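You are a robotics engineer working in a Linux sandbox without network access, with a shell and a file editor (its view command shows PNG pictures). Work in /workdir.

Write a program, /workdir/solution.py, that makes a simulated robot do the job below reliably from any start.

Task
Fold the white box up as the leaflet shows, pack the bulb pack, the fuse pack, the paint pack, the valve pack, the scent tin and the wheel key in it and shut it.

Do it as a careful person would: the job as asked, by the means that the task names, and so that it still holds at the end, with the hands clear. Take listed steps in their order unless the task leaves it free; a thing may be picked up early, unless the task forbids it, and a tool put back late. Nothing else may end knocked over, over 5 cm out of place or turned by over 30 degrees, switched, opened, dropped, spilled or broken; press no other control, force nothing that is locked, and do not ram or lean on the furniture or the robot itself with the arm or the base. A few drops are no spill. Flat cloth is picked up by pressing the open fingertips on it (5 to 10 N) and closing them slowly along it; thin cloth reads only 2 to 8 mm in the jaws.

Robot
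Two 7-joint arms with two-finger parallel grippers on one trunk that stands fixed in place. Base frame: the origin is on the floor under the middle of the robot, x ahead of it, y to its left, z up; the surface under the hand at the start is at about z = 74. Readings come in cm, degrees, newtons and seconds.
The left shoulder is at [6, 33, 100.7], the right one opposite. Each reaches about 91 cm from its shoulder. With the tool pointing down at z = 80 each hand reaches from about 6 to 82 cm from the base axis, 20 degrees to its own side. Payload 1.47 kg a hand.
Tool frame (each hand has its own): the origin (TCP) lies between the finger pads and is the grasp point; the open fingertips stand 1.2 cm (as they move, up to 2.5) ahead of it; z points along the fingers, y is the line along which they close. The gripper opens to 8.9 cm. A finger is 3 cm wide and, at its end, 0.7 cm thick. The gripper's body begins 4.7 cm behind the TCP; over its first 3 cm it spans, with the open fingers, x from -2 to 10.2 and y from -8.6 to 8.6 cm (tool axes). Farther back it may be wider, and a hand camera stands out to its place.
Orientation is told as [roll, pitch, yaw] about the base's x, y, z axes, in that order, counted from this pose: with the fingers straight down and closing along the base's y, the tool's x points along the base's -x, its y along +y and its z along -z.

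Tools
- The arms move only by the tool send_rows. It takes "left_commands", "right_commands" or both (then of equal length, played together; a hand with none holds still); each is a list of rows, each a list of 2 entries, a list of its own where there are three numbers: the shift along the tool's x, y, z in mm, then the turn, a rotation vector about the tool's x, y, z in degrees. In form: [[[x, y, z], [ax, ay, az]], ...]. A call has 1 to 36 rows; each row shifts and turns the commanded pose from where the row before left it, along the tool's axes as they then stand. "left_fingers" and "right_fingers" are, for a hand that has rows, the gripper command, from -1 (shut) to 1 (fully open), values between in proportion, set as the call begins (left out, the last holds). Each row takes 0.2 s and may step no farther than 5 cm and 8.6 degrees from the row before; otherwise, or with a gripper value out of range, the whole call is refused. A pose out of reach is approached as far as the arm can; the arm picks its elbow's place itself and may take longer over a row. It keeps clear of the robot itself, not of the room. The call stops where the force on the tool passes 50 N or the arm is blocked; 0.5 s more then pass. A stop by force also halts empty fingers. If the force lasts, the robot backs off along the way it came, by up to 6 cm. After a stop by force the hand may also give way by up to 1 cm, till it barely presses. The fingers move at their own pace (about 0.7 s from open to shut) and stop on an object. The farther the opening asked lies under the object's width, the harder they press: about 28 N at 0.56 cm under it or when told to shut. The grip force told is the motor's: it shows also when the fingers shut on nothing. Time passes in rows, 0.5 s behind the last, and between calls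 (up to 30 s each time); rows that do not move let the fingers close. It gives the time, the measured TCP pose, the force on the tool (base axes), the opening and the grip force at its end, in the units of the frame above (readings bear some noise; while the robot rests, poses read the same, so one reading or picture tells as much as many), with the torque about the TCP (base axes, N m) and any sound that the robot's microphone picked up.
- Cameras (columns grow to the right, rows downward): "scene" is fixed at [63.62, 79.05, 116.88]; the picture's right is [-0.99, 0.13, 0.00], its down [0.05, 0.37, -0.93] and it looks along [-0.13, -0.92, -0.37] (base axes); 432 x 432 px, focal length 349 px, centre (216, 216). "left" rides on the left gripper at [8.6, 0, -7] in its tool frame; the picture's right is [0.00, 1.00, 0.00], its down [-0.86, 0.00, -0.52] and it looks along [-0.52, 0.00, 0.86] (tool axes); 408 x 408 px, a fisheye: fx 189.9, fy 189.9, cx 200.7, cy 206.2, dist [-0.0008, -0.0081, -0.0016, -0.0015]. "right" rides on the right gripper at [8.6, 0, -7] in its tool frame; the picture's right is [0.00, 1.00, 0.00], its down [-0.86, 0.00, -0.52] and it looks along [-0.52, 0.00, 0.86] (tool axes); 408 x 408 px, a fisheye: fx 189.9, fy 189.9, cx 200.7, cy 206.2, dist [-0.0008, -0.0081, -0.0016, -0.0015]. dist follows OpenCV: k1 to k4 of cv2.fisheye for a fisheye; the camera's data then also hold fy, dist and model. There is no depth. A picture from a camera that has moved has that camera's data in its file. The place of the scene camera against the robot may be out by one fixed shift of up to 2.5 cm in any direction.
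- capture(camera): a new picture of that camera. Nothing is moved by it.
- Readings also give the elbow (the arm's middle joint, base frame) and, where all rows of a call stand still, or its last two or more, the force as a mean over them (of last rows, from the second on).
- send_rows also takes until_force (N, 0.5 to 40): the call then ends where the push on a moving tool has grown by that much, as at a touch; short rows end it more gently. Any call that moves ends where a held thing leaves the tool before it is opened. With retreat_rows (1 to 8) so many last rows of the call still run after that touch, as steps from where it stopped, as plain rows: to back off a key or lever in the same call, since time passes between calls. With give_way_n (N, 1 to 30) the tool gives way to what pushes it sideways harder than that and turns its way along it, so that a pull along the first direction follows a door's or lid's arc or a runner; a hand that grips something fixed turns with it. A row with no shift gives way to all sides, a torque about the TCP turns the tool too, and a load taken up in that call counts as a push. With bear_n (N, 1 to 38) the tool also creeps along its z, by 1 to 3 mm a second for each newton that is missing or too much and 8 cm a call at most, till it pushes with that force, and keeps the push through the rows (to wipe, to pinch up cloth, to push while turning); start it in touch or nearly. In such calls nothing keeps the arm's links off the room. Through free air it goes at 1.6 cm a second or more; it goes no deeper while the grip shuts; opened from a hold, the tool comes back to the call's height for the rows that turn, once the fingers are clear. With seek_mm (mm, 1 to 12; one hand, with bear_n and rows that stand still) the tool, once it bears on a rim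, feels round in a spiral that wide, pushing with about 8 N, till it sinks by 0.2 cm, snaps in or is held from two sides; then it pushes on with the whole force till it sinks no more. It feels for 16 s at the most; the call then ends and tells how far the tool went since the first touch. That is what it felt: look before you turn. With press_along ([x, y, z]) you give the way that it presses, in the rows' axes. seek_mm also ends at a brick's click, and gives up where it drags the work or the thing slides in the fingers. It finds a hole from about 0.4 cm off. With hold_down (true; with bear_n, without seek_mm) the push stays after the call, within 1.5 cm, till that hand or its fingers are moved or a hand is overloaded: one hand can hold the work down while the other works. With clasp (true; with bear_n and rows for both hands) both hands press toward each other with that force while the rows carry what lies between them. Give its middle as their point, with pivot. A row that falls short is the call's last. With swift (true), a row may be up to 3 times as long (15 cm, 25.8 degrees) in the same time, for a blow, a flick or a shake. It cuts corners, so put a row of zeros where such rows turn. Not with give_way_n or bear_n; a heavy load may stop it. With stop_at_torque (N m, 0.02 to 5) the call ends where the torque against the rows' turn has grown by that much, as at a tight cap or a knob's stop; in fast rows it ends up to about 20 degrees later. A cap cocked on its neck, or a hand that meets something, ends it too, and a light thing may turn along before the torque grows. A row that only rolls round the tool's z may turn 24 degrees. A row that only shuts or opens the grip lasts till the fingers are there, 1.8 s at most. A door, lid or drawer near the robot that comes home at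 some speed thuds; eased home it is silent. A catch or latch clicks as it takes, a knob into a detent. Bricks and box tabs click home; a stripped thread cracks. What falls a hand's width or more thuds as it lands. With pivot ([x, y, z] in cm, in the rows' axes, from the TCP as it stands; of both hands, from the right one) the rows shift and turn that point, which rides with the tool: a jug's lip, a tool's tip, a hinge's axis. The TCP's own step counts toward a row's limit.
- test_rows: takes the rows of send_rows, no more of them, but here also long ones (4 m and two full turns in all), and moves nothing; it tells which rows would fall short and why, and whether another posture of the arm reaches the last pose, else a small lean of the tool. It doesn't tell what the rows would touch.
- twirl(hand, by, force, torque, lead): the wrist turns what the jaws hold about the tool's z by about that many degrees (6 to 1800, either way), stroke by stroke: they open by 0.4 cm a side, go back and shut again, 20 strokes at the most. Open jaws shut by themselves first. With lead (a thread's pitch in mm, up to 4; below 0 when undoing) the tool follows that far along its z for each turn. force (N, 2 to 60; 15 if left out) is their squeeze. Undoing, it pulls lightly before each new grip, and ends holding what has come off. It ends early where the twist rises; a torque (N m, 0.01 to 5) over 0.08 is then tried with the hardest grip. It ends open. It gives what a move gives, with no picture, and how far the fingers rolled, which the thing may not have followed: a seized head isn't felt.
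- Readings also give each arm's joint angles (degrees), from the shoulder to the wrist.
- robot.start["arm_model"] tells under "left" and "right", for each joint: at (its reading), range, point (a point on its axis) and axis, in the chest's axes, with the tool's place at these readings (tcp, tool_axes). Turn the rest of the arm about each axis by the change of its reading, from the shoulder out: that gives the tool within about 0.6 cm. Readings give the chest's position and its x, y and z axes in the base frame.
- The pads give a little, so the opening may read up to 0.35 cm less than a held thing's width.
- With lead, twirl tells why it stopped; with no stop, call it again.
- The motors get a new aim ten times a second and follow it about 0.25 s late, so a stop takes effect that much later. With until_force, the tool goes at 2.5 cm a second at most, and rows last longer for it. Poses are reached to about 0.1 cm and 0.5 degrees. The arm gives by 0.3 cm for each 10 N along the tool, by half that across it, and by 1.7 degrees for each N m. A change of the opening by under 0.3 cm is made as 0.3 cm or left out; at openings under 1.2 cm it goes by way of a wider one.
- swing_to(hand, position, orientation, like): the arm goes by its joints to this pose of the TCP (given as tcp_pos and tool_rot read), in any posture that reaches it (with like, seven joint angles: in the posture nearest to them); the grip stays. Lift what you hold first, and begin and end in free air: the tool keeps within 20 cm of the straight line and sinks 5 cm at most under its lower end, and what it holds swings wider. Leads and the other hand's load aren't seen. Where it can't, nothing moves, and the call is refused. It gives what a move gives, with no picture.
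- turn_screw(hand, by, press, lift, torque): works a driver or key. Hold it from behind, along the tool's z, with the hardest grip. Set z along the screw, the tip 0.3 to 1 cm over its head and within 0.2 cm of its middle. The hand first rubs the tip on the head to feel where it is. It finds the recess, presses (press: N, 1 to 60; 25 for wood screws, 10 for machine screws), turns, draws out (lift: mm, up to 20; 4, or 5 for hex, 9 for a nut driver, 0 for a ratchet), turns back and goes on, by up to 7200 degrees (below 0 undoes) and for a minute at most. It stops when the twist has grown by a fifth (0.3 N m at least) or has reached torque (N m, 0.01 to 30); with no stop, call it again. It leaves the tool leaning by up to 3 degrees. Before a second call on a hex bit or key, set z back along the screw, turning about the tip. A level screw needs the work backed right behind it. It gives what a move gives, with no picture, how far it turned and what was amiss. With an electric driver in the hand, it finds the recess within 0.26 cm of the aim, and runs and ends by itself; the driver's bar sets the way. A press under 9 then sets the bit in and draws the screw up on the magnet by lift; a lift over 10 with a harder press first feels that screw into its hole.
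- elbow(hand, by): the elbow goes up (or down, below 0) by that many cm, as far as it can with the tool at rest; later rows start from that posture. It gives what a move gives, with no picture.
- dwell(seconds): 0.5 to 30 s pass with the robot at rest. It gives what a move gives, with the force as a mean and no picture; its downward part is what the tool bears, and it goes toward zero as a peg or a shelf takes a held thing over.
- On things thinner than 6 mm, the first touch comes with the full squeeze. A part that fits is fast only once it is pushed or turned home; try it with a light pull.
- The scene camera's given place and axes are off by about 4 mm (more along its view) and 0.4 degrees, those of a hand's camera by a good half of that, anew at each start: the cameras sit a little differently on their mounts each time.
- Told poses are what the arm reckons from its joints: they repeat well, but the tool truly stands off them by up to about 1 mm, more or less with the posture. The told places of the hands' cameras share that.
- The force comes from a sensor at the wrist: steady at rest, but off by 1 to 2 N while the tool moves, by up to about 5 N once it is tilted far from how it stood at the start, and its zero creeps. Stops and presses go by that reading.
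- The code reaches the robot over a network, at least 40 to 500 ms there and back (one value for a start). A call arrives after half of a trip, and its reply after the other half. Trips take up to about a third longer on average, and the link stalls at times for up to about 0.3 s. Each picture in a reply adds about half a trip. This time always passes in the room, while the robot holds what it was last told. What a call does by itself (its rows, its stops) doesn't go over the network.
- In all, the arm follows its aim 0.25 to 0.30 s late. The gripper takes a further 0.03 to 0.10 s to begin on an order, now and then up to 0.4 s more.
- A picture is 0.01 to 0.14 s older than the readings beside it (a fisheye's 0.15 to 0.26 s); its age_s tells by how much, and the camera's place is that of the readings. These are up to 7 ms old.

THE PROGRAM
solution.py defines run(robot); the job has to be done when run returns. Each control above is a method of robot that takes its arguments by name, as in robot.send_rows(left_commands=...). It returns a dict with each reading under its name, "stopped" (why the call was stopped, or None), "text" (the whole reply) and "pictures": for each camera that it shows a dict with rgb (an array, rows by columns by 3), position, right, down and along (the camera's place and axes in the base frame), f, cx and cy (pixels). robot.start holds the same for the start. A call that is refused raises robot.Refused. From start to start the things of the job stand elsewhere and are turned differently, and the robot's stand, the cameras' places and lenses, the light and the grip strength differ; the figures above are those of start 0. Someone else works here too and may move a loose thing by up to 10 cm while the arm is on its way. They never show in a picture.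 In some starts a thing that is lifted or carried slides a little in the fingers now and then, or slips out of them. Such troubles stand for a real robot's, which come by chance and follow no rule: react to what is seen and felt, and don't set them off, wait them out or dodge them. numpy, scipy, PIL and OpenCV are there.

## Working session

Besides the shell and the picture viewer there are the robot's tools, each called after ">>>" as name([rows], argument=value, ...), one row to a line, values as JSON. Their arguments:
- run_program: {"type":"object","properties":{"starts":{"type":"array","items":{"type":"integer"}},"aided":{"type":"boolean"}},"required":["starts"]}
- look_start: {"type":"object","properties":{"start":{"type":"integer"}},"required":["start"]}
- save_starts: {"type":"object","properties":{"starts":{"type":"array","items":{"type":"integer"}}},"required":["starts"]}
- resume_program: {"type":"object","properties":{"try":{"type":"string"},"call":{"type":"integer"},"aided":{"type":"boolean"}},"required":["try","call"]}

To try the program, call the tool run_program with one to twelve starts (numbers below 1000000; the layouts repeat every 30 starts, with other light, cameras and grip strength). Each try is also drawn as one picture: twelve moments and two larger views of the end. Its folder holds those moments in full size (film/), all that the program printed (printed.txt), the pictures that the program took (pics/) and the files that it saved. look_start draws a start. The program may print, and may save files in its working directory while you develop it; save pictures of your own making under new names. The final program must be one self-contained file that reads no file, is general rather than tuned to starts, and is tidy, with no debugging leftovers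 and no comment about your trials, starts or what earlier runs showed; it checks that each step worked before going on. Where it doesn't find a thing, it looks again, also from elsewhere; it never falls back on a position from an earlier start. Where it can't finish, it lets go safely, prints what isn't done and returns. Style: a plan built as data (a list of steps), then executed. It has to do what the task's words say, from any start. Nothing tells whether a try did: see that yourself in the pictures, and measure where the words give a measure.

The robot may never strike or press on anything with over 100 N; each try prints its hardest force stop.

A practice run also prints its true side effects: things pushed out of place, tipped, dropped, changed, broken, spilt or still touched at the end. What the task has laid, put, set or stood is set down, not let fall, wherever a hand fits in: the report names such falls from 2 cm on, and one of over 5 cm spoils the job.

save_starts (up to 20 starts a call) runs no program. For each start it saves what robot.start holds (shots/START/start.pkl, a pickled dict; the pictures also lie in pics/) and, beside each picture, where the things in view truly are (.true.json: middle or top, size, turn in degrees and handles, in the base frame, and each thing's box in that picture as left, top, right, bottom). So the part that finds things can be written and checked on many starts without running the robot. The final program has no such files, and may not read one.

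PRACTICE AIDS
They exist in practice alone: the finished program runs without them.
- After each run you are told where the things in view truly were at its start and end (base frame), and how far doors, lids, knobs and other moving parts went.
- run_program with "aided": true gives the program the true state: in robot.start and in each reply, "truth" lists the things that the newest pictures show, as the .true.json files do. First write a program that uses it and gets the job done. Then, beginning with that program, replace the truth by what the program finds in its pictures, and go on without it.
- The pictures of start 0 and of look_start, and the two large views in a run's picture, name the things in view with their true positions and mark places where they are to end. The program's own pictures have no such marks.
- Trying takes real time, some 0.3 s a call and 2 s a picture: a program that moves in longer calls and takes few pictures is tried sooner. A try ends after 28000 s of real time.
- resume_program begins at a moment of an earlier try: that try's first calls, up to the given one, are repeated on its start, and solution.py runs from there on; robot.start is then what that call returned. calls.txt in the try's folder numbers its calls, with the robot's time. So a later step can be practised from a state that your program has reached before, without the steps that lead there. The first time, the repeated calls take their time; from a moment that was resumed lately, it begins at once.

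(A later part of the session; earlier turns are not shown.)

```bash
cd /workdir && cat src/g_fold.py
```

```text
# ---------------------------------------------------------------- folding
# Points and tool orientations are in box axes. "Near" panels hang over the table's edge.

SLIP, FLEX = 0.13, 0.55                        # what the fingertips lose of a slide: a share, and a length


def work_place(job):
    """Where the blank is folded: one side over the table's edge, with room for a finger before the robot's stand."""
    box = job.box
    return Box(max(job.edge + 6, 37.4), -9 * box.side, 90 * box.side, box.folds)


def approach(job, hand, pose, **options):
    job.rig.go(hand, *job.rig.over(hand, pose, job.clear_height()), **options)


def hold(job, hand, a, v, rot, newtons, z=CARD):
    """Pin the card down with the shut fingertips."""
    rig, box, spot = job.rig, job.box, lowest_spot(rot)
    approach(job, hand, box.at((a, v, max(6.5, z + 2)), rot, spot), gap=0, still=1)
    zero = rig.force(hand)
    rig.go(hand, box.at((a, v, z - 0.7), rot, spot), touch=4)
    if not -0.6 < box.spot_of(rig.pose(hand), spot)[2] - z < 1.2:
        raise Trouble('the fingers did not land on the card')
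    rig.bear(hand, newtons, zero)
    confirm(job)


def align(job, attempt):
    """Slide the blank under two fingertips till one side hangs over the table's edge."""
    rig, box, goal = job.rig, job.box, work_place(job)
    spots = {box.fore: (0, -3.5, 0), box.rear: (0, 25, 0)}
    travel = {hand: norm(goal.world(spot) - box.world(spot)) + 0.3 for hand, spot in spots.items()}
    for hand, spot in spots.items():           # the finger that the blank turns about presses less
        hold(job, hand, *spot[:2], tool(), 5 + 11 * travel[hand] / max(travel.values()))
    shift, swivel = goal.centre - box.centre, wrap(goal.lid - box.lid)
    shares = np.linspace(0, 1 + SLIP, 3 + int(norm(shift) + abs(swivel) / 2.5))[1:]
    ways = {hand: [] for hand in spots}
    for hand, share in product(spots, shares):
        (point, rot), turned = rig.aim[hand], spin(Z * swivel * share)
        slide = box.centre + shift * share + turned @ (point - box.centre) - point
        ways[hand].append((point + slide * (1 + FLEX / (norm(slide) + 0.15)), turned @ rot))
    job.box = box.moved(*shift[:2], swivel)
    rig.move(ways, still=2)
    rig.lift_off(*spots)


def aligned(job, attempt):
    off = job.box.world([(0, -15, 0), (0, 0, 0), (0, 31, 0)]) - work_place(job).centre
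    return np.abs(off[:, 0]).max() < 0.65 + 0.1 * min(attempt, 4) and abs(off[1, 1]) < 2


def start_far_panel(job, attempt, name, clamp, lifter, v, width, reach, top):
    """Clamp a far panel and tip the rest of the blank up from its near edge, which opens the crease."""
    rig, box = job.rig, job.box
    clamp, lifter = getattr(box, clamp), getattr(box, lifter)
    rot, hinge = tool(0, 180, 30), PANELS[name].hinge[0]

    def at(a, z):
        return box.at((a, v[1], z), rot, CAMERA_EDGE)

    def carrying(angle):
        return at(hinge - (hinge + reach) * cos(angle) + 1.25, HALF + (hinge + reach) * sin(angle) - 2.17)

    approach(job, lifter, box.at((-reach - 3, v[1], 14), tool(), TIP), gap=0)
    hold(job, clamp, hinge + width - 1.7, v[0], tool(), 18)
    way_in = [at(-reach - 3, 10), at(-reach - 2.6, 3), at(-reach + 0.6, -2.6)]
    rig.go(lifter, *way_in, carrying(-1), step=2)
    rig.go(lifter, *map(carrying, np.linspace(2, top, 12)), step=2, still=20)
    rig.go(lifter, *map(carrying, np.linspace(top - 4, -1, 11)), *way_in[::-1], step=3)
    rig.go(clamp, raised(rig.pose(clamp), 0.1), raised(rig.pose(clamp), 1.6), step=0.3)
    job.box = box.moved(folds={name: 0.4 * top})
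    job.marks.add(name + ' started')


def swing(hinge, out, width, angle, inset, slope):
    """Where the fingertip is when a finger of this slope carries a panel's edge an inset from its tip."""
    def way(t):
        return out * cos(t) + Z * sin(t)

    return vec(*hinge, HALF) + width * way(angle) + HALF * way(angle - 90) - inset * way(max(angle, slope))


def overfold(job, hand, rot, spot, path, start, top, limit, seconds):
    """Carry a panel along a path of angles far past square, hold it there and let it spring back."""
    rig, box = job.rig, job.box
    zero, angle = rig.force(hand), 125
    rig.go(hand, *(box.at(path(t), rot, spot) for t in np.linspace(start, angle, 21)))
    while angle < top + 15 and norm(rig.force(hand) - zero) < limit:
        tip = box.spot_of(rig.pose(hand), spot)
        reached = min(range(90, 180), key=lambda t: norm(path(t) - tip))
        if reached >= top - 2:
            break
        angle += min(8, top - reached + 1)
        rig.go(hand, box.at(path(angle), rot, spot))
    rig.wait(seconds)
    rig.go(hand, *(box.at(path(t), rot, spot) for t in np.linspace(angle - 10, 55, 8)),
           box.at(path(35) + Z * 9, rot, spot))


def fold_far_panel(job, attempt, name, holder, pin, v, width, top, limit, seconds):
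    """Push a started far panel up by its edge and over."""
    rig, box = job.rig, job.box
    holder, hand = (box.rear, box.fore) if holder == 'rear' else (box.fore, box.rear)
    hinge, rot = PANELS[name].hinge[0], tool(0, -90 if hand == box.fore else 90, 10)

    def path(angle):
        return swing((hinge, v), X, width, angle, 1.25, 90) - X * 0.45 * np.clip((70 - angle) / 40, 0, 1)

    approach(job, hand, box.at((hinge + width + 1.2, v, 12), rot, BACK_EDGE), gap=0)
    hold(job, holder, *pin)
    job.marks.discard(name + ' started')
    rig.go(hand, *(box.at((hinge + width + a, v, 0.4), rot, BACK_EDGE) for a in (1.2, -0.55)))
    overfold(job, hand, rot, BACK_EDGE, path, 20, top + 4 * attempt, limit, min(30, seconds + 8 * attempt))
    rig.lift_off(holder)


def fold_near_panel(job, attempt, name, pin, v, width, top, limit, seconds):
    """Lift an overhanging panel from below and push it over."""
    rig, box = job.rig, job.box
    hinge, rot = PANELS[name].hinge[0], tool(0, 180, 30)

    def path(angle):
        return swing((hinge, v), -X, width, angle, np.interp(angle, (20, 50), (1.9, 1.25)), 60)

    approach(job, box.rear, box.at((hinge - width - 2.2, v, 10), rot, CAMERA_EDGE), gap=0)
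    hold(job, box.fore, *pin)
    rig.go(box.rear, *(box.at((hinge - width - a, v, z), rot, CAMERA_EDGE) for a, z in ((2.2, 3), (0, -2))))
    overfold(job, box.rear, rot, CAMERA_EDGE, path, -5, top + 4 * attempt, limit, min(30, seconds + 8 * attempt))
    rig.lift_off(box.fore)


def fold_ears(job, attempt, which, least, top, seconds):
    """Sweep the ears at the front or the back into the box."""
    rig, box = job.rig, job.box
    way = 1 if which == 'back' else -1
    hand, holder = (box.rear, box.fore)[::way]
    rot = tool(0, 90 * way, 12)
    hold(job, holder, 0, -2 * way, tool(0, -90 * way, 20), 25)
    for end, sign in ENDS.items():
        if box.folds[f'{end} {which} ear'] >= least:
            continue

        def behind(angle, rise=0):
            along, back = vec(-sign * sin(angle), way * cos(angle), 0), vec(sign * cos(angle), way * sin(angle), 0)
            point = vec(sign * 10.45, way * EAR, 2 + rise) + 3.6 * along + back * (np.abs(back) @ (1.48, 0.7, 0) + HALF)
            return box.at(point - X * sign * np.interp(angle, (0, 40, 90, 130), (0, 0.6, 0.6, 0)), rot, TIP)

        approach(job, hand, behind(-40, 7), gap=0)
        rig.go(hand, behind(-40), *map(behind, np.linspace(-30, top, 18)))
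        rig.wait(seconds * 3 ** min(attempt, 1))
        rig.go(hand, *map(behind, np.linspace(top - 15, 0.4 * top, 6)), behind(0.4 * top, 8))
    rig.lift_off(holder)


def lift_by_corner(job, pin, rot, spot, hinge, width, inset, top, middle, seconds):
    """Lift a front panel by its overhanging corner, slide along it toward the middle and push it over."""
    rig, box, hand = job.rig, job.box, job.box.fore
    slope = np.degrees(np.arcsin(-rot[2, 2]))

    def carrying(angle, a):
        point = swing((a, hinge), -Y, width, angle, np.interp(angle, (20, 55), (inset + 0.4, inset)), slope)
        return box.at(point, rot, spot)

    approach(job, hand, box.at((-9.4, -22, 12), rot, TIP), gap=0)
    hold(job, box.rear, *pin)
    rig.go(hand, box.at((-9.4, -21.2, 8), rot, spot), box.at((-9.4, -19.8, -1.8), rot, spot))
    rig.go(hand, *(carrying(t, np.interp(t, (42, 77), (-9.4, middle))) for t in np.linspace(-6, top, 24)), step=1.5)
    rig.wait(seconds)
    rig.go(hand, *(carrying(t, middle) for t in np.linspace(top - 10, 45, 6)),
           box.at((middle, hinge - width - 3, 8), rot, spot))
    rig.lift_off(box.rear)


def crease_wall_top(job, attempt):
    lift_by_corner(job, (1, -10.8, tool(0, 90, 45), 30), tool(0, -90, 35), REAR_FACE,
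                   hinge=-13.1, width=5.05, inset=1.2, top=112 + 10 * attempt, middle=-6, seconds=8)


def raise_front_wall(job, attempt):
    """The finger's edge does this, since the raised inner wall would catch on the links behind its face."""
    lift_by_corner(job, (-1, 2, tool(-20, 90, 35), 30), tool(90, -90, 40), CAMERA_EDGE,
                   hinge=FRONT, width=4.95, inset=1.4, top=88, middle=-1, seconds=5 + 8 * attempt)


# The open jaws roll the front wall over: the inner fingertip's v and z, and the outer one's z.
ROLL = ((-4.9, 7.4, 3.8), (-4.35, 6.15, 3.7), (-4.3, 5.1, 3.5), (-4.4, 4.15, 3.2), (-4.7, 3.35, 3.0),
        (-5.05, 2.5, 2.5), (-5.3, 1.55, 1.55), (-5.8, 1.1, 1.1))


def roll_front_wall(job, attempt):
    """Roll the inner wall down over the ears between the jaws."""
    rig, box, hand = job.rig, job.box, job.box.fore

    def jaws(inner, outer):
        span = vec(*inner) - vec(*outer)
        gap = norm(span)
        return box.at((3, *outer), tool(0, -90, bearing(span)), (0, gap / 2, tip_ahead(gap))), gap

    pose, gap = jaws((-12.6, 7.4), (-16, 3.8))
    approach(job, hand, pose, gap=gap)
    hold(job, box.rear, -1, 2, tool(-20, 90, 35), 30)
    zero = rig.force(hand)
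    for v, z, outer in ROLL:
        pose, gap = jaws((v, z), (-8.45, outer))
        if not rig.go(hand, pose, gap=gap, step=1, angle=4, still=1):
            rig.go(hand, pose, step=1, angle=4, still=1)
        if (rig.force(hand) - zero)[2] > 22:
            raise Trouble('the front wall jams')
    rig.lift_off(box.rear, by=3)
    pinch_front_wall(job)


def pinch_front_wall(job):
    """Shut the jaws on the double wall, rocking it outward so that its tabs don't stick on the base."""
    rig, box, hand = job.rig, job.box, job.box.fore
    rig.go(hand, raised(rig.pose(hand), 0.1), gap=0, still=8)
    upright = rig.aim[hand]
    for lean in (6, 9, 12, 12, 15, 15):
        if rig.gap(hand) < 1.05:
            break
        spot = (0, rig.gap(hand) / 2, REACH)
        rig.go(hand, box.at(box.spot_of(upright, spot), tool(0, -90, lean), spot), angle=3, still=3)
        rig.go(hand, upright, angle=3, still=2)
    rig.go(hand, gap=5, still=4)
    rig.lift_off(hand, box.rear, by=7)


def lock_front_wall(job, attempt):
    """Press the double wall down till its tabs click into the base."""
    rig, box, hand = job.rig, job.box, job.box.fore

    def on_top(z):
        return box.at((1, -7.9 + 0.15 * (5.3 - z), z), tool(), TIP)

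    approach(job, hand, on_top(6.5), gap=0, still=2)
    zero = rig.force(hand)
    for z in np.arange(5.3, 2.8, -0.3):
        rig.go(hand, on_top(z), step=0.3, still=1)
        if (rig.force(hand) - zero)[2] > 30:
            confirm(job)
            job.marks.add('locked')
            break
    rig.lift_off(hand)


def fold_flap(job, attempt):
    """Crease the flap only part way: its spring against the front wall is what keeps the lid shut."""
    rig, box, hand, rot = job.rig, job.box, job.box.rear, tool(0, 90, 35)
    top, rim = 112 + 12 * attempt, FLAP + TUCK

    def at(a, v, z):
        return box.at((a, v, z), rot, FORE_FACE)

    def carrying(angle, a):
        return at(*swing((a, FLAP), Y, TUCK, angle, np.interp(angle, (20, 55), (1.6, 1.1)), 55))

    approach(job, hand, at(-8.4, rim + 3, 10), gap=0)
    hold(job, box.fore, 0.5, 21, tool(0, -80, 25), 28)
    rig.go(hand, at(-8.4, rim + 1.6, -1.8))
    rig.go(hand, *(carrying(t, -8.4) for t in np.linspace(-6, 66, 12)), step=1.5, still=8)
    rig.go(hand, carrying(45, -8.4), carrying(20, -8.4), at(-8.4, rim + 1.5, 1), at(0.5, rim + 1.5, 1),
           at(0.5, rim + 1, 0.4))
    rig.go(hand, *(carrying(t, 0.5) for t in np.linspace(24, top, 20)), step=1.5)
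    rig.wait(2)
    rig.go(hand, *(carrying(t, 0.5) for t in np.linspace(top - 12, 45, 6)), at(0, FLAP + 6, 8))
    rig.lift_off(box.fore)


def start_back_wall(job, attempt):
    """Lift the lid by its overhanging edge, so that a finger can get under it afterwards."""
    rig, box, hand, rot = job.rig, job.box, job.box.rear, tool(0, 180, 38)
    top, radius = 54 + 5 * attempt, 7.0

    def at(a, v, z):
        return box.at((a, v, z), rot, CAMERA_EDGE)

    def carrying(angle):
        edge = swing((-9.85, BACK), Y, radius, angle, 0, 0)
        return at(*(edge + Y * 0.6 * sin(angle) + 2.2 * rot[:, 2]))

    approach(job, hand, at(-15, 22, 12), gap=0)
    hold(job, box.fore, -1, 3, tool(0, -90, 25), 28)
    rig.go(hand, at(-13, BACK + radius, 4), at(-11.5, BACK + radius, -2.4), carrying(-4))
    rig.go(hand, *map(carrying, np.linspace(0, top, 18)), step=1)
    rig.wait(5)
    rig.go(hand, *map(carrying, np.linspace(top - 8, 15, 5)), at(-14, BACK + radius, 2), at(-17, 20, 18))
    rig.lift_off(box.fore)


def under_lid(box, angle, rot, spot, inset):
    """The pose in which a finger carries the flat back wall and lid at this angle."""
    return box.at(swing((0, BACK), Y, FLAP - BACK, angle, inset, np.degrees(np.arcsin(-rot[2, 2]))), rot, spot)


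def raise_back_wall(job, attempt):
    rig, box, hand, rot = job.rig, job.box, job.box.rear, tool(0, 90, 58)
    start = np.clip(box.folds['back wall'] - 8, 10, 30)

    def carrying(angle):
        return under_lid(box, angle, rot, FORE_FACE, 2.5)

    approach(job, hand, box.at((0, 34, 8), rot, FORE_FACE), gap=0)
    hold(job, box.fore, -1, 3, tool(0, -90, 25), 28)
    rig.go(hand, carrying(start))
    rig.go(hand, *map(carrying, np.linspace(start, 96, 24)), step=1.5)
    rig.wait(10)
    rig.go(hand, *map(carrying, np.linspace(88, 32, 7)), box.at((0, 32, 14), rot, FORE_FACE))
    rig.lift_off(box.fore)


def pull_onto_table(job, attempt):
    """Take the box by its front wall and slide it wholly onto the table."""
    rig, box, hand = job.rig, job.box, job.box.fore
    goal = work_place(job).moved(dx=5.5)
    approach(job, hand, box.at((0, -EAR, 9), tool(), TIP), gap=3)
    if not rig.go(hand, box.at((0, -EAR, 3), tool(), TIP), touch=5):
        raise Trouble('the fingers did not pass the front wall')
    rig.go(hand, gap=0.5, still=5)
    job.box = goal
    rig.go(hand, goal.at((0, -EAR, 3), tool(), TIP), step=1, angle=3)
    rig.go(hand, gap=3, still=3)
    rig.lift_off(hand)


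def on_the_table(job, attempt):
    goal = work_place(job).moved(dx=5.5)
    return norm(job.box.centre - goal.centre) < 1.5 and abs(wrap(job.box.lid - goal.lid)) < 5


def on_lid(rise, distance, above=HALF):
    """A point on the lid's outer face while the back wall stands and the lid is open by this angle."""
    return vec(0, BACK - distance * cos(rise) + above * sin(rise), 4.96 + distance * sin(rise) + above * cos(rise))


def shut_lid(job, attempt):
    """One finger brings the lid down while the other backs the back wall; the other hand tucks the flap in."""
    rig, box = job.rig, job.box
    rear, fore, gap = box.rear, box.fore, 6.8
    inner, outer = (0, gap / 2, tip_ahead(gap)), (0, gap / 2 + 0.52, tip_ahead(gap))

    def raising(angle):
        return under_lid(box, angle, tool(0, 90, 50), outer, np.interp(angle, (60, 90), (2.5, 5)))

    def tipping(rise):
        distance, lean = (np.interp(rise, (45, 90), span) for span in ((7.5, 10.3), (40, 50)))
        return box.at(on_lid(rise, distance), tool(0, 90, lean), outer if rise > lean else inner)

    def closing(rise, back=8.36):
        point = on_lid(rise, 6)
        return box.at(point, tool(0, 90, np.degrees(np.arccos(min(1, (back - point[1]) / gap)))), inner)

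    def tucking(angle):
        point = on_lid(20, FLAP - LID, 0) + vec(0, -TUCK * cos(angle - 20) - HALF, -TUCK * sin(angle - 20) - 1)
        return box.at(point, tool(-90), BACK_EDGE)

    start = box.folds['back wall'] - 9
    approach(job, rear, box.at((0, 32, 16), tool(0, 90, 50), outer), gap=gap)
    rig.go(rear, raising(start))
    hold(job, fore, 0, -7.85, tool(0, -90, 48), 15, z=5.1)
    rig.go(rear, *map(raising, np.linspace(start + 6, 90, 10)), step=2)
    rig.go(rear, *map(tipping, np.linspace(85, 40, 12)), step=1.2)
    rig.go(rear, *map(closing, np.linspace(35, 20, 5)), step=1, angle=4, still=2)
    point, rot = rig.pose(fore)
    out = -box.axes[:, 1]
    rig.go(fore, (point + Z * 0.1, rot), (point + Z * 0.5, rot), step=0.2)
    rig.go(fore, (point + Z * 0.8 + out * 3, rot), (point + Z * 3 + out * 8, rot),
           box.at((0, -14, 9), tool(-90), BACK_EDGE), tucking(box.folds['flap'] - 12))
    rig.go(fore, *map(tucking, np.linspace(box.folds['flap'], 102, 6)), step=0.4, still=2)
    rig.go(rear, *map(closing, (17, 14, 12, 9)), step=0.3, angle=2, still=2)
    point, rot = rig.pose(fore)
    rig.go(fore, (point + out * 4, rot), (point + Z * 6 + out * 8, rot))
    zero = rig.force(rear)
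    for rise in (4, 0, -3, -5, -7):
        rig.go(rear, closing(rise, 8.5), step=0.4, angle=2, still=1)
        if (rig.force(rear) - zero)[2] > 12:
            break
    rig.wait(5)
    rig.lift_off(rear)
```

```bash
cd /workdir && cat src/h_pack.py src/i_plan.py
```

```text
# ---------------------------------------------------------------- carrying the things

CARRY, OVER_WALL = 4.3, 6.8                    # heights of a carried thing's underside
Grip = namedtuple('Grip', 'hand camera lean spot width opening cost')      # spot: the thing's foot, in tool axes


def slack(hand, pose):
    """How much farther the arm could stretch."""
    point, along = pose[0], pose[1][:, 2]
    back = shoulder(hand) - point + 24.7 * along
    return 64.9 - norm(back - 7.6 * unit(back - (back @ along) * along))


def within_reach(hand, pose):
    """The pose, leant toward the shoulder as far as it takes to reach it."""
    axis = heading(bearing(shoulder(hand) - pose[0]) + 90)
    poses = [(pose[0], spin(axis * lean) @ pose[1]) for lean in range(0, 40, 3)]
    return next((leant for leant in poses if slack(hand, leant) > 1.5), poses[-1])


def holding(grip, foot, camera=None):
    """The hand's pose when the gripped thing stands on this point."""
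    camera = grip.camera if camera is None else camera
    rot = tool(camera, camera + 180, grip.lean)
    return foot - rot @ grip.spot, rot


def best_grip(job, thing, turns):
    """The most upright grip that the arm reaches and the neighbours leave room for, or None."""
    hand = job.box.rear if job.boxed(thing.foot) else 'left' if thing.foot[1] > 0 else 'right'
    out = bearing(thing.foot - shoulder(hand))
    others = [solid(other) for other in job.things.values() if other.name != thing.name]
    others += [corners for corners in job.box.corners() if corners[:, 2].max() > TABLE + 1]
    grips = []
    for angle, lean in product(range(0, 180, 15) if KINDS[thing.name].round else turns, range(0, 46, 5)):
        camera, width = out + wrap(thing.yaw + angle - out, 180), thing.size[0 if angle == 90 else 1]
        rot = tool(camera, camera + 180, lean)
        pads = Z * (np.clip(thing.size[2] - 1.5, 0.6, 1.2) + 1.48 * sin(lean) + 0.8 * cos(lean))
        spot, opening = vec(0, 0, tip_ahead(width) - 0.8) - pads @ rot, min(width + 2.4, 8.88)
        fingers = [thing.foot + heading(camera) * x + heading(camera + 90) * y * (opening / 2 + 1.2)
                   for x in (-1.5, 0, 1.5) for y in (-1, 1)]
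        room = min([distance_to(other, finger) for other in others for finger in fingers] + [1.5])
        grip = Grip(hand, camera, lean, spot, width, opening, lean + 20 * (1.5 - room) + abs(camera - out) / 15)
        if width < 7.5 and slack(hand, holding(grip, thing.foot)) > 1.5:
            grips.append(grip)
    return min(grips, key=lambda grip: grip.cost, default=None)


def sight(job, name, turns):
    """Look at a thing from close above till it is seen where it was expected."""
    rig = job.rig
    for aside in (0, 5, -5, 0):
        thing = job.things[name]
        grip = best_grip(job, thing, turns)
        if grip is None:
            raise Trouble(f'the {name} is out of reach')
        idle = next(hand for hand in SIGN if hand != grip.hand)
        view = camera_pose(thing.foot + Z * 20 + heading(grip.camera + 90) * aside, holding(grip, thing.foot)[1])
        rig.untwist(grip.hand)
        approach(job, idle, (vec(42, 42 * SIGN[idle], TABLE + 27), tool()))
        approach(job, grip.hand, within_reach(grip.hand, view), gap=grip.opening, still=2)
        seen = job.note_things([rig.shot(grip.hand)], [name]).get(name)
        if seen and norm(seen.foot - thing.foot) < 2.5 and seen.size == thing.size:
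            fitted = best_grip(job, seen, turns)
            if fitted and fitted.hand == grip.hand:
                return fitted, seen
    del job.things[name]
    raise Trouble(f'the {name} is not where it was')


def pick_up(job, name, turns):
    """Grip a thing and lift it a little."""
    rig, (grip, thing) = job.rig, sight(job, name, turns)
    hand = grip.hand
    approach_height = OVER_WALL if job.boxed(thing.foot) else thing.size[2] + 1
    rig.go(hand, holding(grip, thing.foot + Z * approach_height), gap=grip.opening)
    if not rig.go(hand, holding(grip, thing.foot), touch=4):
        if not job.boxed(thing.foot):
            raise Trouble(f'the fingers met something at the {name}')
        rig.go(hand, raised(rig.pose(hand), 0.2))              # it may lie on top of another
    rig.go(hand, gap=grip.width - 0.45, still=5)
    if not rig.gripping(hand) or rig.gap(hand) > grip.width + 0.9:
        rig.go(hand, gap=grip.opening, still=3)
        raise Trouble(f'the {name} is not in the grip')
    job.held, rig.trail[hand] = hand, [rig.aim[hand]]
    del job.things[name]
    carry(job, raised(rig.aim[hand], CARRY))
    return grip, thing


def carry(job, *way, step=3, touch=None):
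    """Move the held thing. Returns False if a touch ended the move."""
    rig, hand = job.rig, job.held
    arrived = rig.go(hand, *(within_reach(hand, pose) for pose in way), step=step, touch=touch)
    if not rig.gripping(hand):
        job.held, rig.trail[hand] = None, []
        raise Trouble('a thing slipped out of the fingers')
    return arrived


def set_down(job, pose, anyhow=False):
    """Lower the held thing till it stands, and let go of it."""
    rig, hand = job.rig, job.held
    if carry(job, raised(pose, 1.2), touch=3):
        carry(job, raised(pose, -0.6), step=0.25, touch=2.5)
    if rig.pose(hand)[0][2] - pose[0][2] > 1.5 and not anyhow:
        raise Trouble('the place for a thing is not free')
    rig.go(hand, gap=rig.gap(hand) + 1.0, still=3)
    job.held, rig.trail[hand] = None, []
    rig.lift_off(hand, by=9)


def work_zone(job):
    """Outlines of the room that the blank sweeps on its way to the edge, and that the folding takes."""
    box, goal = job.box, work_place(job)
    shift, swivel = goal.centre - box.centre, wrap(goal.lid - box.lid)
    swept = [corners for t in (0, 0.5, 1) for corners in box.moved(*shift[:2] * t, swivel * t).corners()]
    return [np.vstack(swept), goal.world([(a, v, 0) for a in (-15, 18) for v in (-27, 41)])]


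def in_the_way(job):
    zone = work_zone(job)
    return [name for name, thing in job.things.items()
            if min(distance_to(outline, point) for outline in zone for point in solid(thing)) < 1.2]


def free_place(job, thing, hand):
    """A bare place in easy reach, near the thing and clear of the work and of the other things."""
    def room(free):
        return cv2.distanceTransform(np.uint8(free), cv2.DIST_L2, 5) * CELL - np.hypot(*thing.size[:2]) / 2

    def outside(outlines):
        free = np.ones(MAP.shape[:2], np.uint8)
        for points in outlines:
            cv2.fillPoly(free, [cv2.convexHull(np.int32(np.round(cells(points))))], 0)
        return free

    stretch = np.linalg.norm((MAP - shoulder(hand))[..., :2], axis=-1)
    margin = np.min([room(job.bare | (outside([solid(thing)]) == 0)) - 2, room(outside(work_zone(job))) - 2.5,
                     room(outside(map(solid, job.things.values()))) - 4, 66 - stretch, stretch - 25,
                     MAP[..., 1] * SIGN[hand] - 12, np.zeros_like(stretch)], 0)
    return MAP.reshape(-1, 3)[np.argmax(20 * margin - np.linalg.norm(MAP - thing.foot, axis=-1))]


def move_aside(job, name):
    grip, thing = pick_up(job, name, (0, 90))
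    foot = free_place(job, thing, grip.hand)
    camera = bearing(foot - shoulder(grip.hand))
    outline = np.vstack(job.box.corners())
    crosses = any(distance_to(outline, point) < 5 for point in np.linspace(thing.foot, foot, 12))
    height = Z * max(CARRY, crosses * (job.box.top() + 1.5))
    carry(job, holding(grip, thing.foot + height), holding(grip, foot + height, camera))
    set_down(job, holding(grip, foot, camera))
    job.things[name] = thing._replace(foot=foot, yaw=thing.yaw + camera - grip.camera)


def make_room(job, attempt):
    for name in in_the_way(job):
        move_aside(job, name)


def room_made(job, attempt):
    return surveyed(job) and not in_the_way(job)


def pack(job, attempt, name):
    """Carry a thing low to the box, round the raised lid if need be, and set it in its place."""
    box, (a, v, angle) = job.box, PLACES[name]
    grip, fallen_in = best_grip(job, job.things[name], (angle,)), job.boxed(job.things[name].foot)
    if fallen_in and attempt == TRIES - 1:
        job.packed.add(job.things.pop(name).name)
        return
    if not fallen_in and (grip is None or grip.lean > 0 or grip.cost > 32):
        move_aside(job, name)
    grip, thing = pick_up(job, name, (angle,))
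    origin, camera = box.local(thing.foot), box.lid + 180
    if job.boxed(thing.foot):
        way = [((a, v, box.local(job.rig.aim[grip.hand][0] + job.rig.aim[grip.hand][1] @ grip.spot)[2]), camera)]
    elif origin[1] > -15:
        way = [((17, origin[1].clip(3, 33), CARRY), 0), ((17, 3, CARRY), 0), ((17, 3, OVER_WALL), camera),
               ((a, v, OVER_WALL), camera)]
    else:
        way = [((origin[0].clip(-5, 12), -15, CARRY), camera), ((origin[0].clip(-5, 12), -15, OVER_WALL), camera),
               ((a, v, OVER_WALL), camera)]
    carry(job, *(holding(grip, box.world(point), turned) for point, turned in way))
    set_down(job, holding(grip, box.world((a, v, CARD)), camera))
    job.packed.add(name)


def take_stock(job, name):
    """See whether a thing lies in its place. If it isn't seen anywhere, what was felt counts."""
    shots = look(job)
    felt, place = name in job.packed, in_place(job.box, name)
    job.packed.discard(name)
    job.things.pop(name, None)
    if name not in job.note_things(shots, [name]):
        survey(job)
    if felt and norm(job.things.get(name, place).foot - place.foot) < 2:
        job.things.pop(name, None)
        job.packed.add(name)


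# ---------------------------------------------------------------- the plan

Step = namedtuple('Step', 'what act observe done needs tries', defaults=[(), TRIES])


def folding(what, act, folds, needs=(), close=None, **settings):
    """A step that is done when the cameras see each named fold at its angle or more."""
    return Step(what, partial(act, **settings), partial(look, folds=folds, close=close),
                lambda job, attempt: job.box.folded(folds, slack=max(0, 2 * attempt - 2)), needs)


def packing(name):
    return Step(f'pack the {name}', partial(pack, name=name), partial(take_stock, name=name),
                lambda job, attempt: name in job.packed, [PULL, FIND])


def marked(mark):
    return lambda job, attempt: mark in job.marks


def restock(job):
    if not surveyed(job):
        survey(job)


def starting(name, **settings):
    """A step that opens a far crease a little. That is too little to be seen; the fold that follows shows it."""
    return Step(f'start the {name}', partial(start_far_panel, name=name, **settings), look,
                lambda job, attempt: name + ' started' in job.marks or job.box.folds[name] > 55, [ALIGN])


def look_at_front(job):
    """The front wall stays upright only when the inner wall is wedged behind it."""
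    job.box = job.box.moved(folds={'inner wall': 0})
    shots = look(job, {'front wall': 0})
    if job.box.folds['front wall'] > 80:
        job.box = fit_box(shots, job.box.moved(folds=ROLLED), reaches=(4, 2, 2))


def look_at_lid(job):
    """From above, the open box has much the same edges as the shut one; but it shows what is in it."""
    shots = look(job, {'lid': SHUT})
    if len(job.note_things(shots, KINDS)) > 2:
        job.box = read_folds(shots, job.box, READ_TOGETHER['lid'], steepest=70)


SHUT = 86
FIND = Step('find the box and the things', survey, lambda job: None, surveyed)
ALIGN = Step("lay the blank along the table's edge", align, look, aligned, tries=2 * TRIES)
PULL = Step('pull the box onto the table', pull_onto_table, look, on_the_table)
START_SIDE = starting('far side', clamp='fore', lifter='rear', v=(-1, 3), width=WALL, reach=14.95, top=50)
START_WING = starting('far wing', clamp='rear', lifter='fore', v=(22, 20), width=TUCK, reach=13.6, top=54)
START_BACK = folding('start the back wall', start_back_wall, {'back wall': 13}, [ALIGN])
PLAN = [
    FIND,
    Step('make room for the folding', make_room, restock, room_made),
    Step('true up the cameras', calibrate, lambda job: None, marked('calibrated'), [ALIGN]),
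    folding('fold the far side up', fold_far_panel, {'far side': 70}, [START_SIDE], name='far side', holder='rear',
            pin=(-1, 1, tool(60, 120, 20), 25), v=0, width=WALL, top=140, limit=10, seconds=20),
    folding('fold the near side up', fold_near_panel, {'near side': 70}, [ALIGN], name='near side',
            pin=(2, -1, tool(0, -70, 20), 25), v=2, width=WALL, top=140, limit=10, seconds=20),
    folding('turn the back ears in', fold_ears, {'far back ear': 70, 'near back ear': 70},
            close=EAR, which='back', least=70, top=145, seconds=5),
    folding('turn the front ears in', fold_ears, {'far front ear': 62, 'near front ear': 62},
            close=-EAR, which='front', least=62, top=140, seconds=2),
    folding('crease the top of the front wall', crease_wall_top, {'wall top': 42}, [ALIGN]),
    folding('raise the front wall', raise_front_wall, {'front wall': 35}, [ALIGN]),
    Step('roll the front wall over the ears', roll_front_wall, look_at_front,
         lambda job, attempt: job.box.folds['inner wall'] > 80),
    Step('lock the front wall', lock_front_wall, look, marked('locked')),
    folding('fold the far wing in', fold_far_panel, {'far wing': 84}, [START_WING], name='far wing', holder='fore',
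            pin=(-1, 21, tool(-60, -120, 20), 28), v=21.5, width=TUCK, top=153, limit=16, seconds=12),
    folding('fold the near wing in', fold_near_panel, {'near wing': 84}, [ALIGN], name='near wing',
            pin=(1, 21, tool(0, -80, 25), 28), v=23, width=TUCK, top=153, limit=16, seconds=12),
    folding('fold the flap in', fold_flap, {'flap': 40}, [ALIGN]),
    folding('raise the back wall', raise_back_wall, {'back wall': 34}, [START_BACK]),
    PULL,
    *map(packing, KINDS),
    Step('shut the lid', shut_lid, look_at_lid, lambda job, attempt: job.box.folded({'lid': SHUT}), [PULL]),
]


def recover(job):
    """After a mishap: put back what is held and bring both hands clear."""
    rig = job.rig
    if job.held:
        origin, *way = rig.trail[job.held]
        carry(job, *way[::-1])
        set_down(job, origin, anyhow=True)
    for hand in sorted(SIGN, key=lambda hand: rig.force(hand)[2]):
        rig.back_out(hand)


def withdraw(job):
    for hand in SIGN:
        with suppress(Trouble):
            job.rig.rest(hand)


def carry_out(job, step):
    """Do a step till it is seen to be done. Returns whether it is."""
    for attempt in range(step.tries):
        if step.done(job, attempt):
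            return True
        if not all(carry_out(job, needed) for needed in step.needs):
            return False
        for stage in (partial(step.act, job, attempt), partial(step.observe, job)):
            try:
                stage()
            except Trouble as trouble:
                print(f'While trying to {step.what}: {trouble}.')
                with suppress(Trouble):
                    recover(job)
    return step.done(job, step.tries)


def run(robot):
    job, steps = Job(robot), list(PLAN)
    withdraw(job)
    while steps and carry_out(job, steps[0]):
        del steps[0]
    withdraw(job)
    print('Not done: ' + '; '.join(step.what for step in steps) + '.' if steps else 'The box is folded, packed and shut.')
```

```bash
cd /workdir && cat src/c_vision.py src/d_things.py
```

```text
# ---------------------------------------------------------------- pictures

WOOD = vec(144, 112, 75)
GLARE = 0.3                                    # pixels by which white card looks larger than it is
CELL = 0.5                                     # the map of the table top
MAP_X, MAP_Y = np.arange(20, 110, CELL), np.arange(-80, 80, CELL)
MAP = np.stack([*np.meshgrid(MAP_X, MAP_Y, indexing='ij'), np.full((len(MAP_X), len(MAP_Y)), TABLE)], -1)


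def cells(points):
    """Map column and row of points, as OpenCV draws them."""
    return np.stack([points[..., 1] - MAP_Y[0], points[..., 0] - MAP_X[0]], -1) / CELL


def pick(image, uv, order=1):
    return map_coordinates(image, [uv[..., 1], uv[..., 0]], order=order, mode='constant')


class Shot:
    """A picture from a hand's camera, with what is needed to measure in it."""

    def __init__(self, hand, picture, gap, mount):
        self.hand = hand
        self.told = vec(*picture['position']), np.array([picture[k] for k in ('right', 'down', 'along')], float)
        self.focal = vec(picture['f'], picture.get('fy', picture['f']))
        self.middle = vec(picture['cx'], picture['cy']) - 0.5
        self.lens = np.r_[np.asarray(picture.get('dist', np.zeros(4)), float)[::-1], 1.0]
        self.remount(mount)
        self.rgb = cv2.GaussianBlur(np.asarray(picture['rgb'], np.float32), (0, 0), 0.6)
        red, green, blue = np.moveaxis(self.rgb, -1, 0)
        self.light = np.log(green + 20)
        self.warmth = (red - blue) / (red + blue + 20)
        rows, columns = np.indices(red.shape)
        off = (np.stack([columns, rows], -1) - self.middle) / self.focal * 190
        fingers = np.abs(np.abs(off[..., 0]) - 8.4 * gap) < 22 + 1.5 * gap + np.clip(off[..., 1] - 50, 0, 50) * 1.7
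        hand_itself = (off[..., 1] > 100) | (fingers & (off[..., 1] > 12))
        self.usable = ((np.hypot(off[..., 0], off[..., 1]) < 196) & ~hand_itself).astype(np.float32)
        warm = (self.usable > 0) & (self.warmth > 0.17) & (self.warmth < 0.45) & (red > 1.1 * green)
        tone = np.log(self.rgb + 8)
        tone -= np.median(tone[warm], 0) if warm.sum() > 3000 else np.log(WOOD + 8)
        self.bright = tone[..., 1]             # brightness, redness and blueness beside the wood's
        self.red, self.blue = tone[..., 0] - self.bright, tone[..., 2] - self.bright
        self.wood = (np.abs(self.blue + 0.02) < 0.2) & (np.abs(self.red + 0.55 * self.blue) < 0.12)

    def remount(self, mount):
        """Correct the told place of the camera by a shift and a turn in its own axes."""
        self.eye, self.axes = self.told[0] + mount[:3] @ self.told[1], spin(mount[3:]) @ self.told[1]

    def project(self, points):
        q = (points - self.eye) @ self.axes.T
        r = np.hypot(q[..., 0], q[..., 1]) + 1e-9
        angle = np.minimum(np.arctan2(r, q[..., 2]), 1.4)
        return self.middle + self.focal * q[..., :2] * (angle * np.polyval(self.lens, angle ** 2) / r)[..., None]

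    def on_plane(self, uv, z):
        flat = (np.asarray(uv, float) - self.middle) / self.focal
        angle = radius = np.minimum(np.linalg.norm(flat, axis=-1, keepdims=True), 1.2)
        for _ in range(4):
            angle = radius / np.polyval(self.lens, angle ** 2)
        ray = np.concatenate([unit(flat) * np.sin(angle), np.cos(angle)], -1) @ self.axes
        return self.eye + ray * (z - self.eye[2]) / np.minimum(ray[..., 2:], -1e-3)

    def from_above(self):
        """Maps of the table's plane: where it shows bare wood, and where something white."""
        uv = self.project(MAP)
        seen = pick(self.usable, uv, 0) > 0
        wood, blue, bright = (pick(np.float32(image), uv) for image in (self.wood, self.blue, self.bright))
        return seen & (wood > 0.5), seen & (blue > 0.22) & (blue < 0.55) & (bright > 0.1)

    def edge_strength(self, uv, normal, offsets, faint=0.15):
        """How much each place along the normals looks like an edge of card, from 0 to 1; a faint step gives half."""
        places = uv[:, None] + normal[:, None] * offsets[:, None]
        step = normal[:, None] * 0.9
        light, warmth = (pick(image, places + step) - pick(image, places - step)
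                         for image in (self.light, self.warmth))
        raw = np.maximum(0.6 * np.abs(light) + 1.5 * np.where((warmth > 0) | (light > 0), warmth, 0), 0)
        return raw / (raw + faint)


# ---------------------------------------------------------------- finding the box

def outline_in(shot, box):
    """The outline points that a picture shows: their numbers, which face is seen, pixels and normals."""
    rots, shifts = box.frames()
    rot = rots[OWNER]
    point, along, outward = (np.einsum('nij,nj->ni', rot, v) for v in (POINT, ALONG, OUTWARD))
    point += shifts[OWNER]
    face = np.sign(np.sum((shot.eye - point) * rot[:, :, 2], 1))
    point += HALF * face[:, None] * rot[:, :, 2]
    uv = shot.project(point)
    folded = vec(*(box.folds[n] for n in NAMES))[CREASE] > 40
    shown = (pick(shot.usable, uv, 0) > 0) & ((CREASE < 0) | (folded & (face < 0)))
    for i, panel in enumerate(PANELS.values()):
        start, eye = (point - shifts[i]) @ rots[i], (shot.eye - shifts[i]) @ rots[i]
        share = (HALF - start[:, 2]) / (eye[2] - start[:, 2] + 1e-9)
        crossing = (start + share[:, None] * (eye - start))[:, :2]
        corners = cv2.convexHull(np.float32(panel.outline))[:, 0]
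        sides = np.roll(corners, -1, 0) - corners
        inside = np.all((crossing[:, None] - corners) * unit(sides[:, ::-1] * (-1, 1)) @ vec(1, 1) > -0.1, 1)
        shown &= ~(inside & (share > 0.005) & (share < 1) & (OWNER != i))
    run = shot.project(point + 0.2 * along) - uv
    shown &= np.linalg.norm(run, axis=1) > 0.3
    normal = unit(run[:, ::-1] * (1, -1))
    normal *= np.where(np.sum(normal * (shot.project(point + 0.2 * outward) - uv), 1) < 0, -1, 1)[:, None]
    return np.flatnonzero(shown), face[shown], uv[shown], normal[shown]


def edge_matches(shot, box, reach):
    """For each outline point in view, the likeliest edge within reach (pixels) and its strength."""
    index, face, uv, normal = outline_in(shot, box)
    offsets = np.linspace(-reach, reach, int(8 * reach) + 1)
    strength = shot.edge_strength(uv, normal, offsets)
    best = np.argmax(strength * (1 - 0.25 * (offsets / reach) ** 2), 1)
    return index, face, uv + normal * (offsets[best, None] - GLARE), normal, strength[np.arange(len(best)), best]


def agreement(shots, box, reach=1.5):
    """The share of the outline in view that has an edge under it."""
    strength = np.concatenate([edge_matches(shot, box, reach)[4] for shot in shots])
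    return float(np.sum(strength > 0.45) / (len(strength) + 10))


def fit_box(shots, box, free=(), mounts=None, reaches=(6, 3, 2)):
    """Lay the outline on the pictures' edges. Named folds and the cameras' mounts may be fitted too."""
    hands = sorted(mounts or ())
    slack = np.r_[[10, 10, 30], np.full(len(free), 8.0), np.tile([0.2] * 3 + [0.25] * 3, len(hands))]

    def trial(change):
        for shot in shots if hands else ():
            shot.remount(mounts[shot.hand] + change[3 + len(free):].reshape(-1, 6)[hands.index(shot.hand)])
        return box.moved(*change[:3], {n: box.folds[n] + d for n, d in zip(free, change[3:])})

    def misfit(change, matches):
        rots, shifts = trial(change).frames()
        parts = []
        for shot, (index, face, target, normal, strength) in zip(shots, matches):
            point = np.einsum('nij,nj->ni', rots[OWNER[index]], POINT[index] + np.outer(face, Z) * HALF)
            error = np.sum((shot.project(point + shifts[OWNER[index]]) - target) * normal, 1)
            parts.append(np.sign(error) * np.sqrt(np.log1p(error ** 2)) * np.clip(3 * strength - 1, 0, 1))
        return np.concatenate(parts + [change / slack])

    change = np.zeros(len(slack))
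    for reach in reaches:
        matches = [edge_matches(shot, trial(change), reach) for shot in shots]
        change = least_squares(misfit, change, args=(matches,), x_scale=slack, max_nfev=15).x
    box = trial(change)
    for hand, delta in zip(hands, change[3 + len(free):].reshape(-1, 6)):
        mounts[hand] = mounts[hand] + delta
    return box


def read_folds(shots, box, names, steepest=STEEPEST):
    """The box with one fold, or two in a row, set to the angles that fit the pictures best."""
    def score(angles, blur):
        trial, total = box.moved(folds=dict(zip(names, angles))), 0.0
        for shot in shots:
            index, _, uv, normal = outline_in(shot, trial)
            strength = shot.edge_strength(uv, normal, np.arange(-blur, blur + 0.1, 0.6), 0.07).max(1)
            total += np.sum(strength[CREASE[index] != NAMES.index(names[0])] - 0.45)
        return total

    step, blur = (2.0, 0.6) if len(names) == 1 else (6.0, 1.8)
    best = max(product(*(np.arange(0, steepest, step) for _ in names)), key=lambda t: score(t, blur))
    best = max(product(*(t + np.arange(-4, 5) for t in best)), key=lambda t: score(t, 0.6))
    return box.moved(folds=dict(zip(names, best)))


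def search_box(shot, box, turns, edge):
    """Find the box anywhere on the table by its white shape, trying it turned by each of the angles."""
    bare, white = shot.from_above()
    pad = 70
    evidence = np.pad((np.float32(white) - np.float32(bare)) * (MAP[..., 0] > edge), pad)
    found = []
    for angle in turns:
        trial, shape = box.moved(dturn=angle), np.zeros((2 * pad + 1, 2 * pad + 1), np.uint8)
        for corners in trial.corners():
            rise = np.minimum((corners[:, 2:] - TABLE) / (shot.eye[2] - TABLE), 0.6)
            shadow = shot.eye + (corners - shot.eye) / (1 - rise)
            cv2.fillPoly(shape, [np.int32(np.round(cells(shadow) - cells(box.centre) + pad))], 1)
        template = 2 * np.float32(shape) - cv2.dilate(shape, np.ones((11, 11), np.uint8))
        _, best, _, (column, row) = cv2.minMaxLoc(cv2.matchTemplate(evidence, template, cv2.TM_CCORR))
        found.append((best, angle, MAP[row, column] - box.centre))
    _, angle, shift = max(found, key=lambda f: f[0])
    return box.moved(shift[0], shift[1], angle)


def table_edge(shots):
    """The x of the table's near edge, from pictures taken above the table; None if they don't show it."""
    xs, starts = np.arange(20, 60, 0.1), []
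    for shot in shots:
        uv = shot.project(np.stack(np.broadcast_arrays(xs, shot.eye[1] + np.arange(-24, 25)[:, None], TABLE), -1))
        seen, wood = (np.uint8(pick(np.float32(image), uv) > 0.5) for image in (shot.usable, shot.wood))
        wood = cv2.morphologyEx(wood & seen, cv2.MORPH_OPEN, np.ones((1, 21), np.uint8))
        starts += [xs[i] for row, i in enumerate(np.argmax(wood, 1)) if i > 10 and seen[row, i - 10]]
    agreeing = [x for x in starts if sum(abs(x - other) < 0.3 for other in starts) >= 10]
    return float(np.median([x for x in agreeing if x < min(agreeing) + 1])) if agreeing else None


# ---------------------------------------------------------------- finding the things to pack

def black_metal(shot):
    core = (shot.bright < -0.5) & (np.hypot(shot.red + 0.2, shot.blue - 0.33) < 0.22)
    return (cv2.dilate(np.uint8(core), np.ones((3, 3), np.uint8)) > 0) & (shot.blue < 0.55) & (shot.red > -0.42)


def tinted(low, high, least):
    """A test for a range of hues of some strength, on a picture's tones as they stand beside the card's."""
    def test(red, blue, bright):
        hue = np.degrees(np.arctan2(blue, red))
        return (np.hypot(red, blue) > least) & (hue > low) & (hue < high)

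    return test


Kind = namedtuple('Kind', 'size round on_card on_wood share', defaults=[0.17])     # share: of it that shows its colour
KINDS = {
    'bulb pack': Kind((6.2, 3.8, 3.4), False, tinted(-70, -25, 0.32),
                      lambda s: (s.red > 0.22) & (s.blue < -0.55 * s.red - 0.1)),
    'fuse pack': Kind((5.2, 4.0, 2.0), False, tinted(-175, -120, 0.08), lambda s: (s.red < -0.42) & (s.blue < 0.25)),
    'paint pack': Kind((8.4, 2.7, 2.7), False, tinted(-18, 25, 0.22),
                       lambda s: (s.red > 0.33) & (s.blue > -0.3 * s.red)),
    'valve pack': Kind((7.0, 3.6, 2.2), False, tinted(95, 145, 0.18), lambda s: (s.blue > 0.56) & (s.red < -0.3)),
    'scent tin': Kind((5.2, 5.2, 2.7), True, tinted(-105, -73, 0.3), lambda s: (np.abs(s.red + 0.1) < 0.25)
                      & (s.bright > -0.2) & (s.red + 0.55 * s.blue < -0.16) & (s.blue < 0.1)),
    'wheel key': Kind((2.8, 2.8, 3.6), True, lambda red, blue, bright: (bright < -0.9) & (np.hypot(red, blue) < 0.2),
                      black_metal, 0.6),
}
# Each thing's place in the box (a, v), and how its length is turned from v. The jaws close along a.
PLACES = {'bulb pack': (5.5, -2.7, 0), 'fuse pack': (-1.2, 4.2, 90), 'paint pack': (-6.65, -1.6, 0),
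          'valve pack': (-1.0, -2.3, 0), 'scent tin': (5.4, 3.7, 0), 'wheel key': (-6.65, 4.9, 0)}
Thing = namedtuple('Thing', 'name foot yaw size merit')        # size: along yaw, across it, upright
CIRCLE = np.array([heading(angle)[:2] for angle in range(0, 360, 20)])


def solid(thing):
    """Points whose hull is the thing."""
    if KINDS[thing.name].round:
        rings = ((0.5, 0), (0.5, 0.6), (0.4, 1)) if thing.name == 'wheel key' else ((0.5, 0), (0.5, 1))
        points = [(*(radius * way), z) for radius, z in rings for way in CIRCLE]
    else:
        points = [(x, y, z) for x in (-0.5, 0.5) for y in (-0.5, 0.5) for z in (0, 1)]
    return thing.foot + (np.array(points) * thing.size) @ spin(Z * thing.yaw).T


def in_place(box, name):
    a, v, angle = PLACES[name]
    return Thing(name, box.world((a, v, CARD)), box.lid + angle, KINDS[name].size, 1)


def stances(name):
    """The sizes with which a thing can lie on the table, the usual one first."""
    a, b, c = KINDS[name].size
    return [(a, b, c)] if KINDS[name].round else list(dict.fromkeys([(a, b, c), (a, c, b), (b, c, a)]))


def depth_in(shot, thing, pixels):
    """How far each pixel lies inside the thing's silhouette."""
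    hull = cv2.convexHull(np.float32(shot.project(solid(thing))))[:, 0]
    inward = unit((np.roll(hull, -1, 0) - hull)[:, ::-1] * (-1, 1))
    return (pixels @ inward.T - np.sum(hull * inward, 1)).min(1)


def fit_thing(shot, name, own, known, seed, boxed):
    """The pose near a pixel in which the thing's silhouette covers its own colour and no bare wood."""
    length, _, height = KINDS[name].size
    floor = TABLE + boxed * CARD
    place = shot.on_plane(seed, floor + height / 2)
    scale = shot.focal[0] / norm(place - shot.eye)
    near = known & (np.hypot(*(np.indices(own.shape) - seed[::-1, None, None])) < (length + 1.5) * scale)
    pixels, own, bright = np.argwhere(near)[:, ::-1], own[near], shot.bright[near]
    wood = shot.wood[near] & ~own & (not boxed)
    if wood.any():
        wood &= bright < np.percentile(bright[wood], 80) + 0.22
    evidence = own - 0.04 if boxed else np.select([own, wood, bright > -0.6], [1.0, -0.8, 0.7], 0.2)
    clear = 1.0 * ~own if boxed else np.select([own, wood, bright > 0.25], [0.0, 1.0, 0.7], 0.0)

    def thing_at(p, size):
        return Thing(name, vec(p[0], p[1], floor), 20 * p[2], size, 0)

    def cost(p, size):
        return -evidence @ np.clip(depth_in(shot, thing_at(p, size), pixels) / 3 + 0.7, 0, 1)

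    starts = [vec(place[0] + dx, place[1] + dy, yaw) for dx in (-1.5, 0, 1.5) for dy in (-1.5, 0, 1.5)
              for yaw in ((0,) if KINDS[name].round else np.arange(0, 9, 1.5))]
    fits = []
    for rank, size in enumerate(stances(name)):
        start = min(starts, key=lambda p: cost(p, size))
        best = minimize(cost, start, (size,), 'Nelder-Mead', options={
            'initial_simplex': start + 0.7 * np.eye(4, 3), 'xatol': 0.02, 'fatol': 1, 'maxfev': 120})
        fits.append((best.fun * (0.88 if rank else 1), thing_at(best.x, size)))
    thing = min(fits, key=lambda fit: fit[0])[1]
    depth = depth_in(shot, thing, pixels)
    inside, around = depth > 0.5, (depth < -2) & (depth > -3 - 0.4 * scale)
    area = cv2.contourArea(cv2.convexHull(np.float32(shot.project(solid(thing)))))
    if inside.sum() < 0.5 * area or not around.any() or shot.usable[near][inside].mean() < 0.95:
        return None
    coloured = min(1, own[inside].mean() / KINDS[name].share)
    return thing._replace(merit=(1 - wood[inside].mean()) ** 2 * clear[around].mean() * coloured)


def find_thing(shots, name, allowed, edge, box=None):
    """The best match for the named thing on the table, or else in a box, at a place that allowed(point) accepts."""
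    found = []
    for shot in shots:
        grid = np.moveaxis(np.indices(shot.usable.shape)[::-1], 0, -1)
        if box:
            known = shot.usable > 0
            inside = known & box.encloses(shot.on_plane(grid, TABLE + 3), -0.7)
            own = inside & KINDS[name].on_card(*(t - np.median(t[inside]) for t in (shot.red, shot.blue, shot.bright)))
        else:
            known = shot.on_plane(grid, TABLE)[..., 0] > edge + 0.4
            own = KINDS[name].on_wood(shot) & (shot.usable > 0) & known
        count, labels = cv2.connectedComponents(cv2.dilate(np.uint8(own), np.ones((7, 7), np.uint8)))
        for label in range(1, count):
            pixels = np.argwhere((labels == label) & own)[:, ::-1]
            place = shot.on_plane(pixels.mean(0), TABLE + 2)
            sight = shot.eye - place
            area = len(pixels) * (norm(sight) / shot.focal[0]) ** 2
            if 1.2 < area < 70 and sight[2] > 0.62 * norm(sight) and allowed(place):
                found.append(fit_thing(shot, name, own, known, pixels.mean(0), box is not None))
    found = [thing for thing in found if thing and thing.merit > 0.55 and allowed(thing.foot)]
    return max(found, key=lambda thing: thing.merit, default=None)


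def distance_to(points, place):
    """How far a place lies outside the hull of some points, seen from above; below 0 inside."""
    return -cv2.pointPolygonTest(cv2.convexHull(np.float32(points[:, :2])), (float(place[0]), float(place[1])), True)
```

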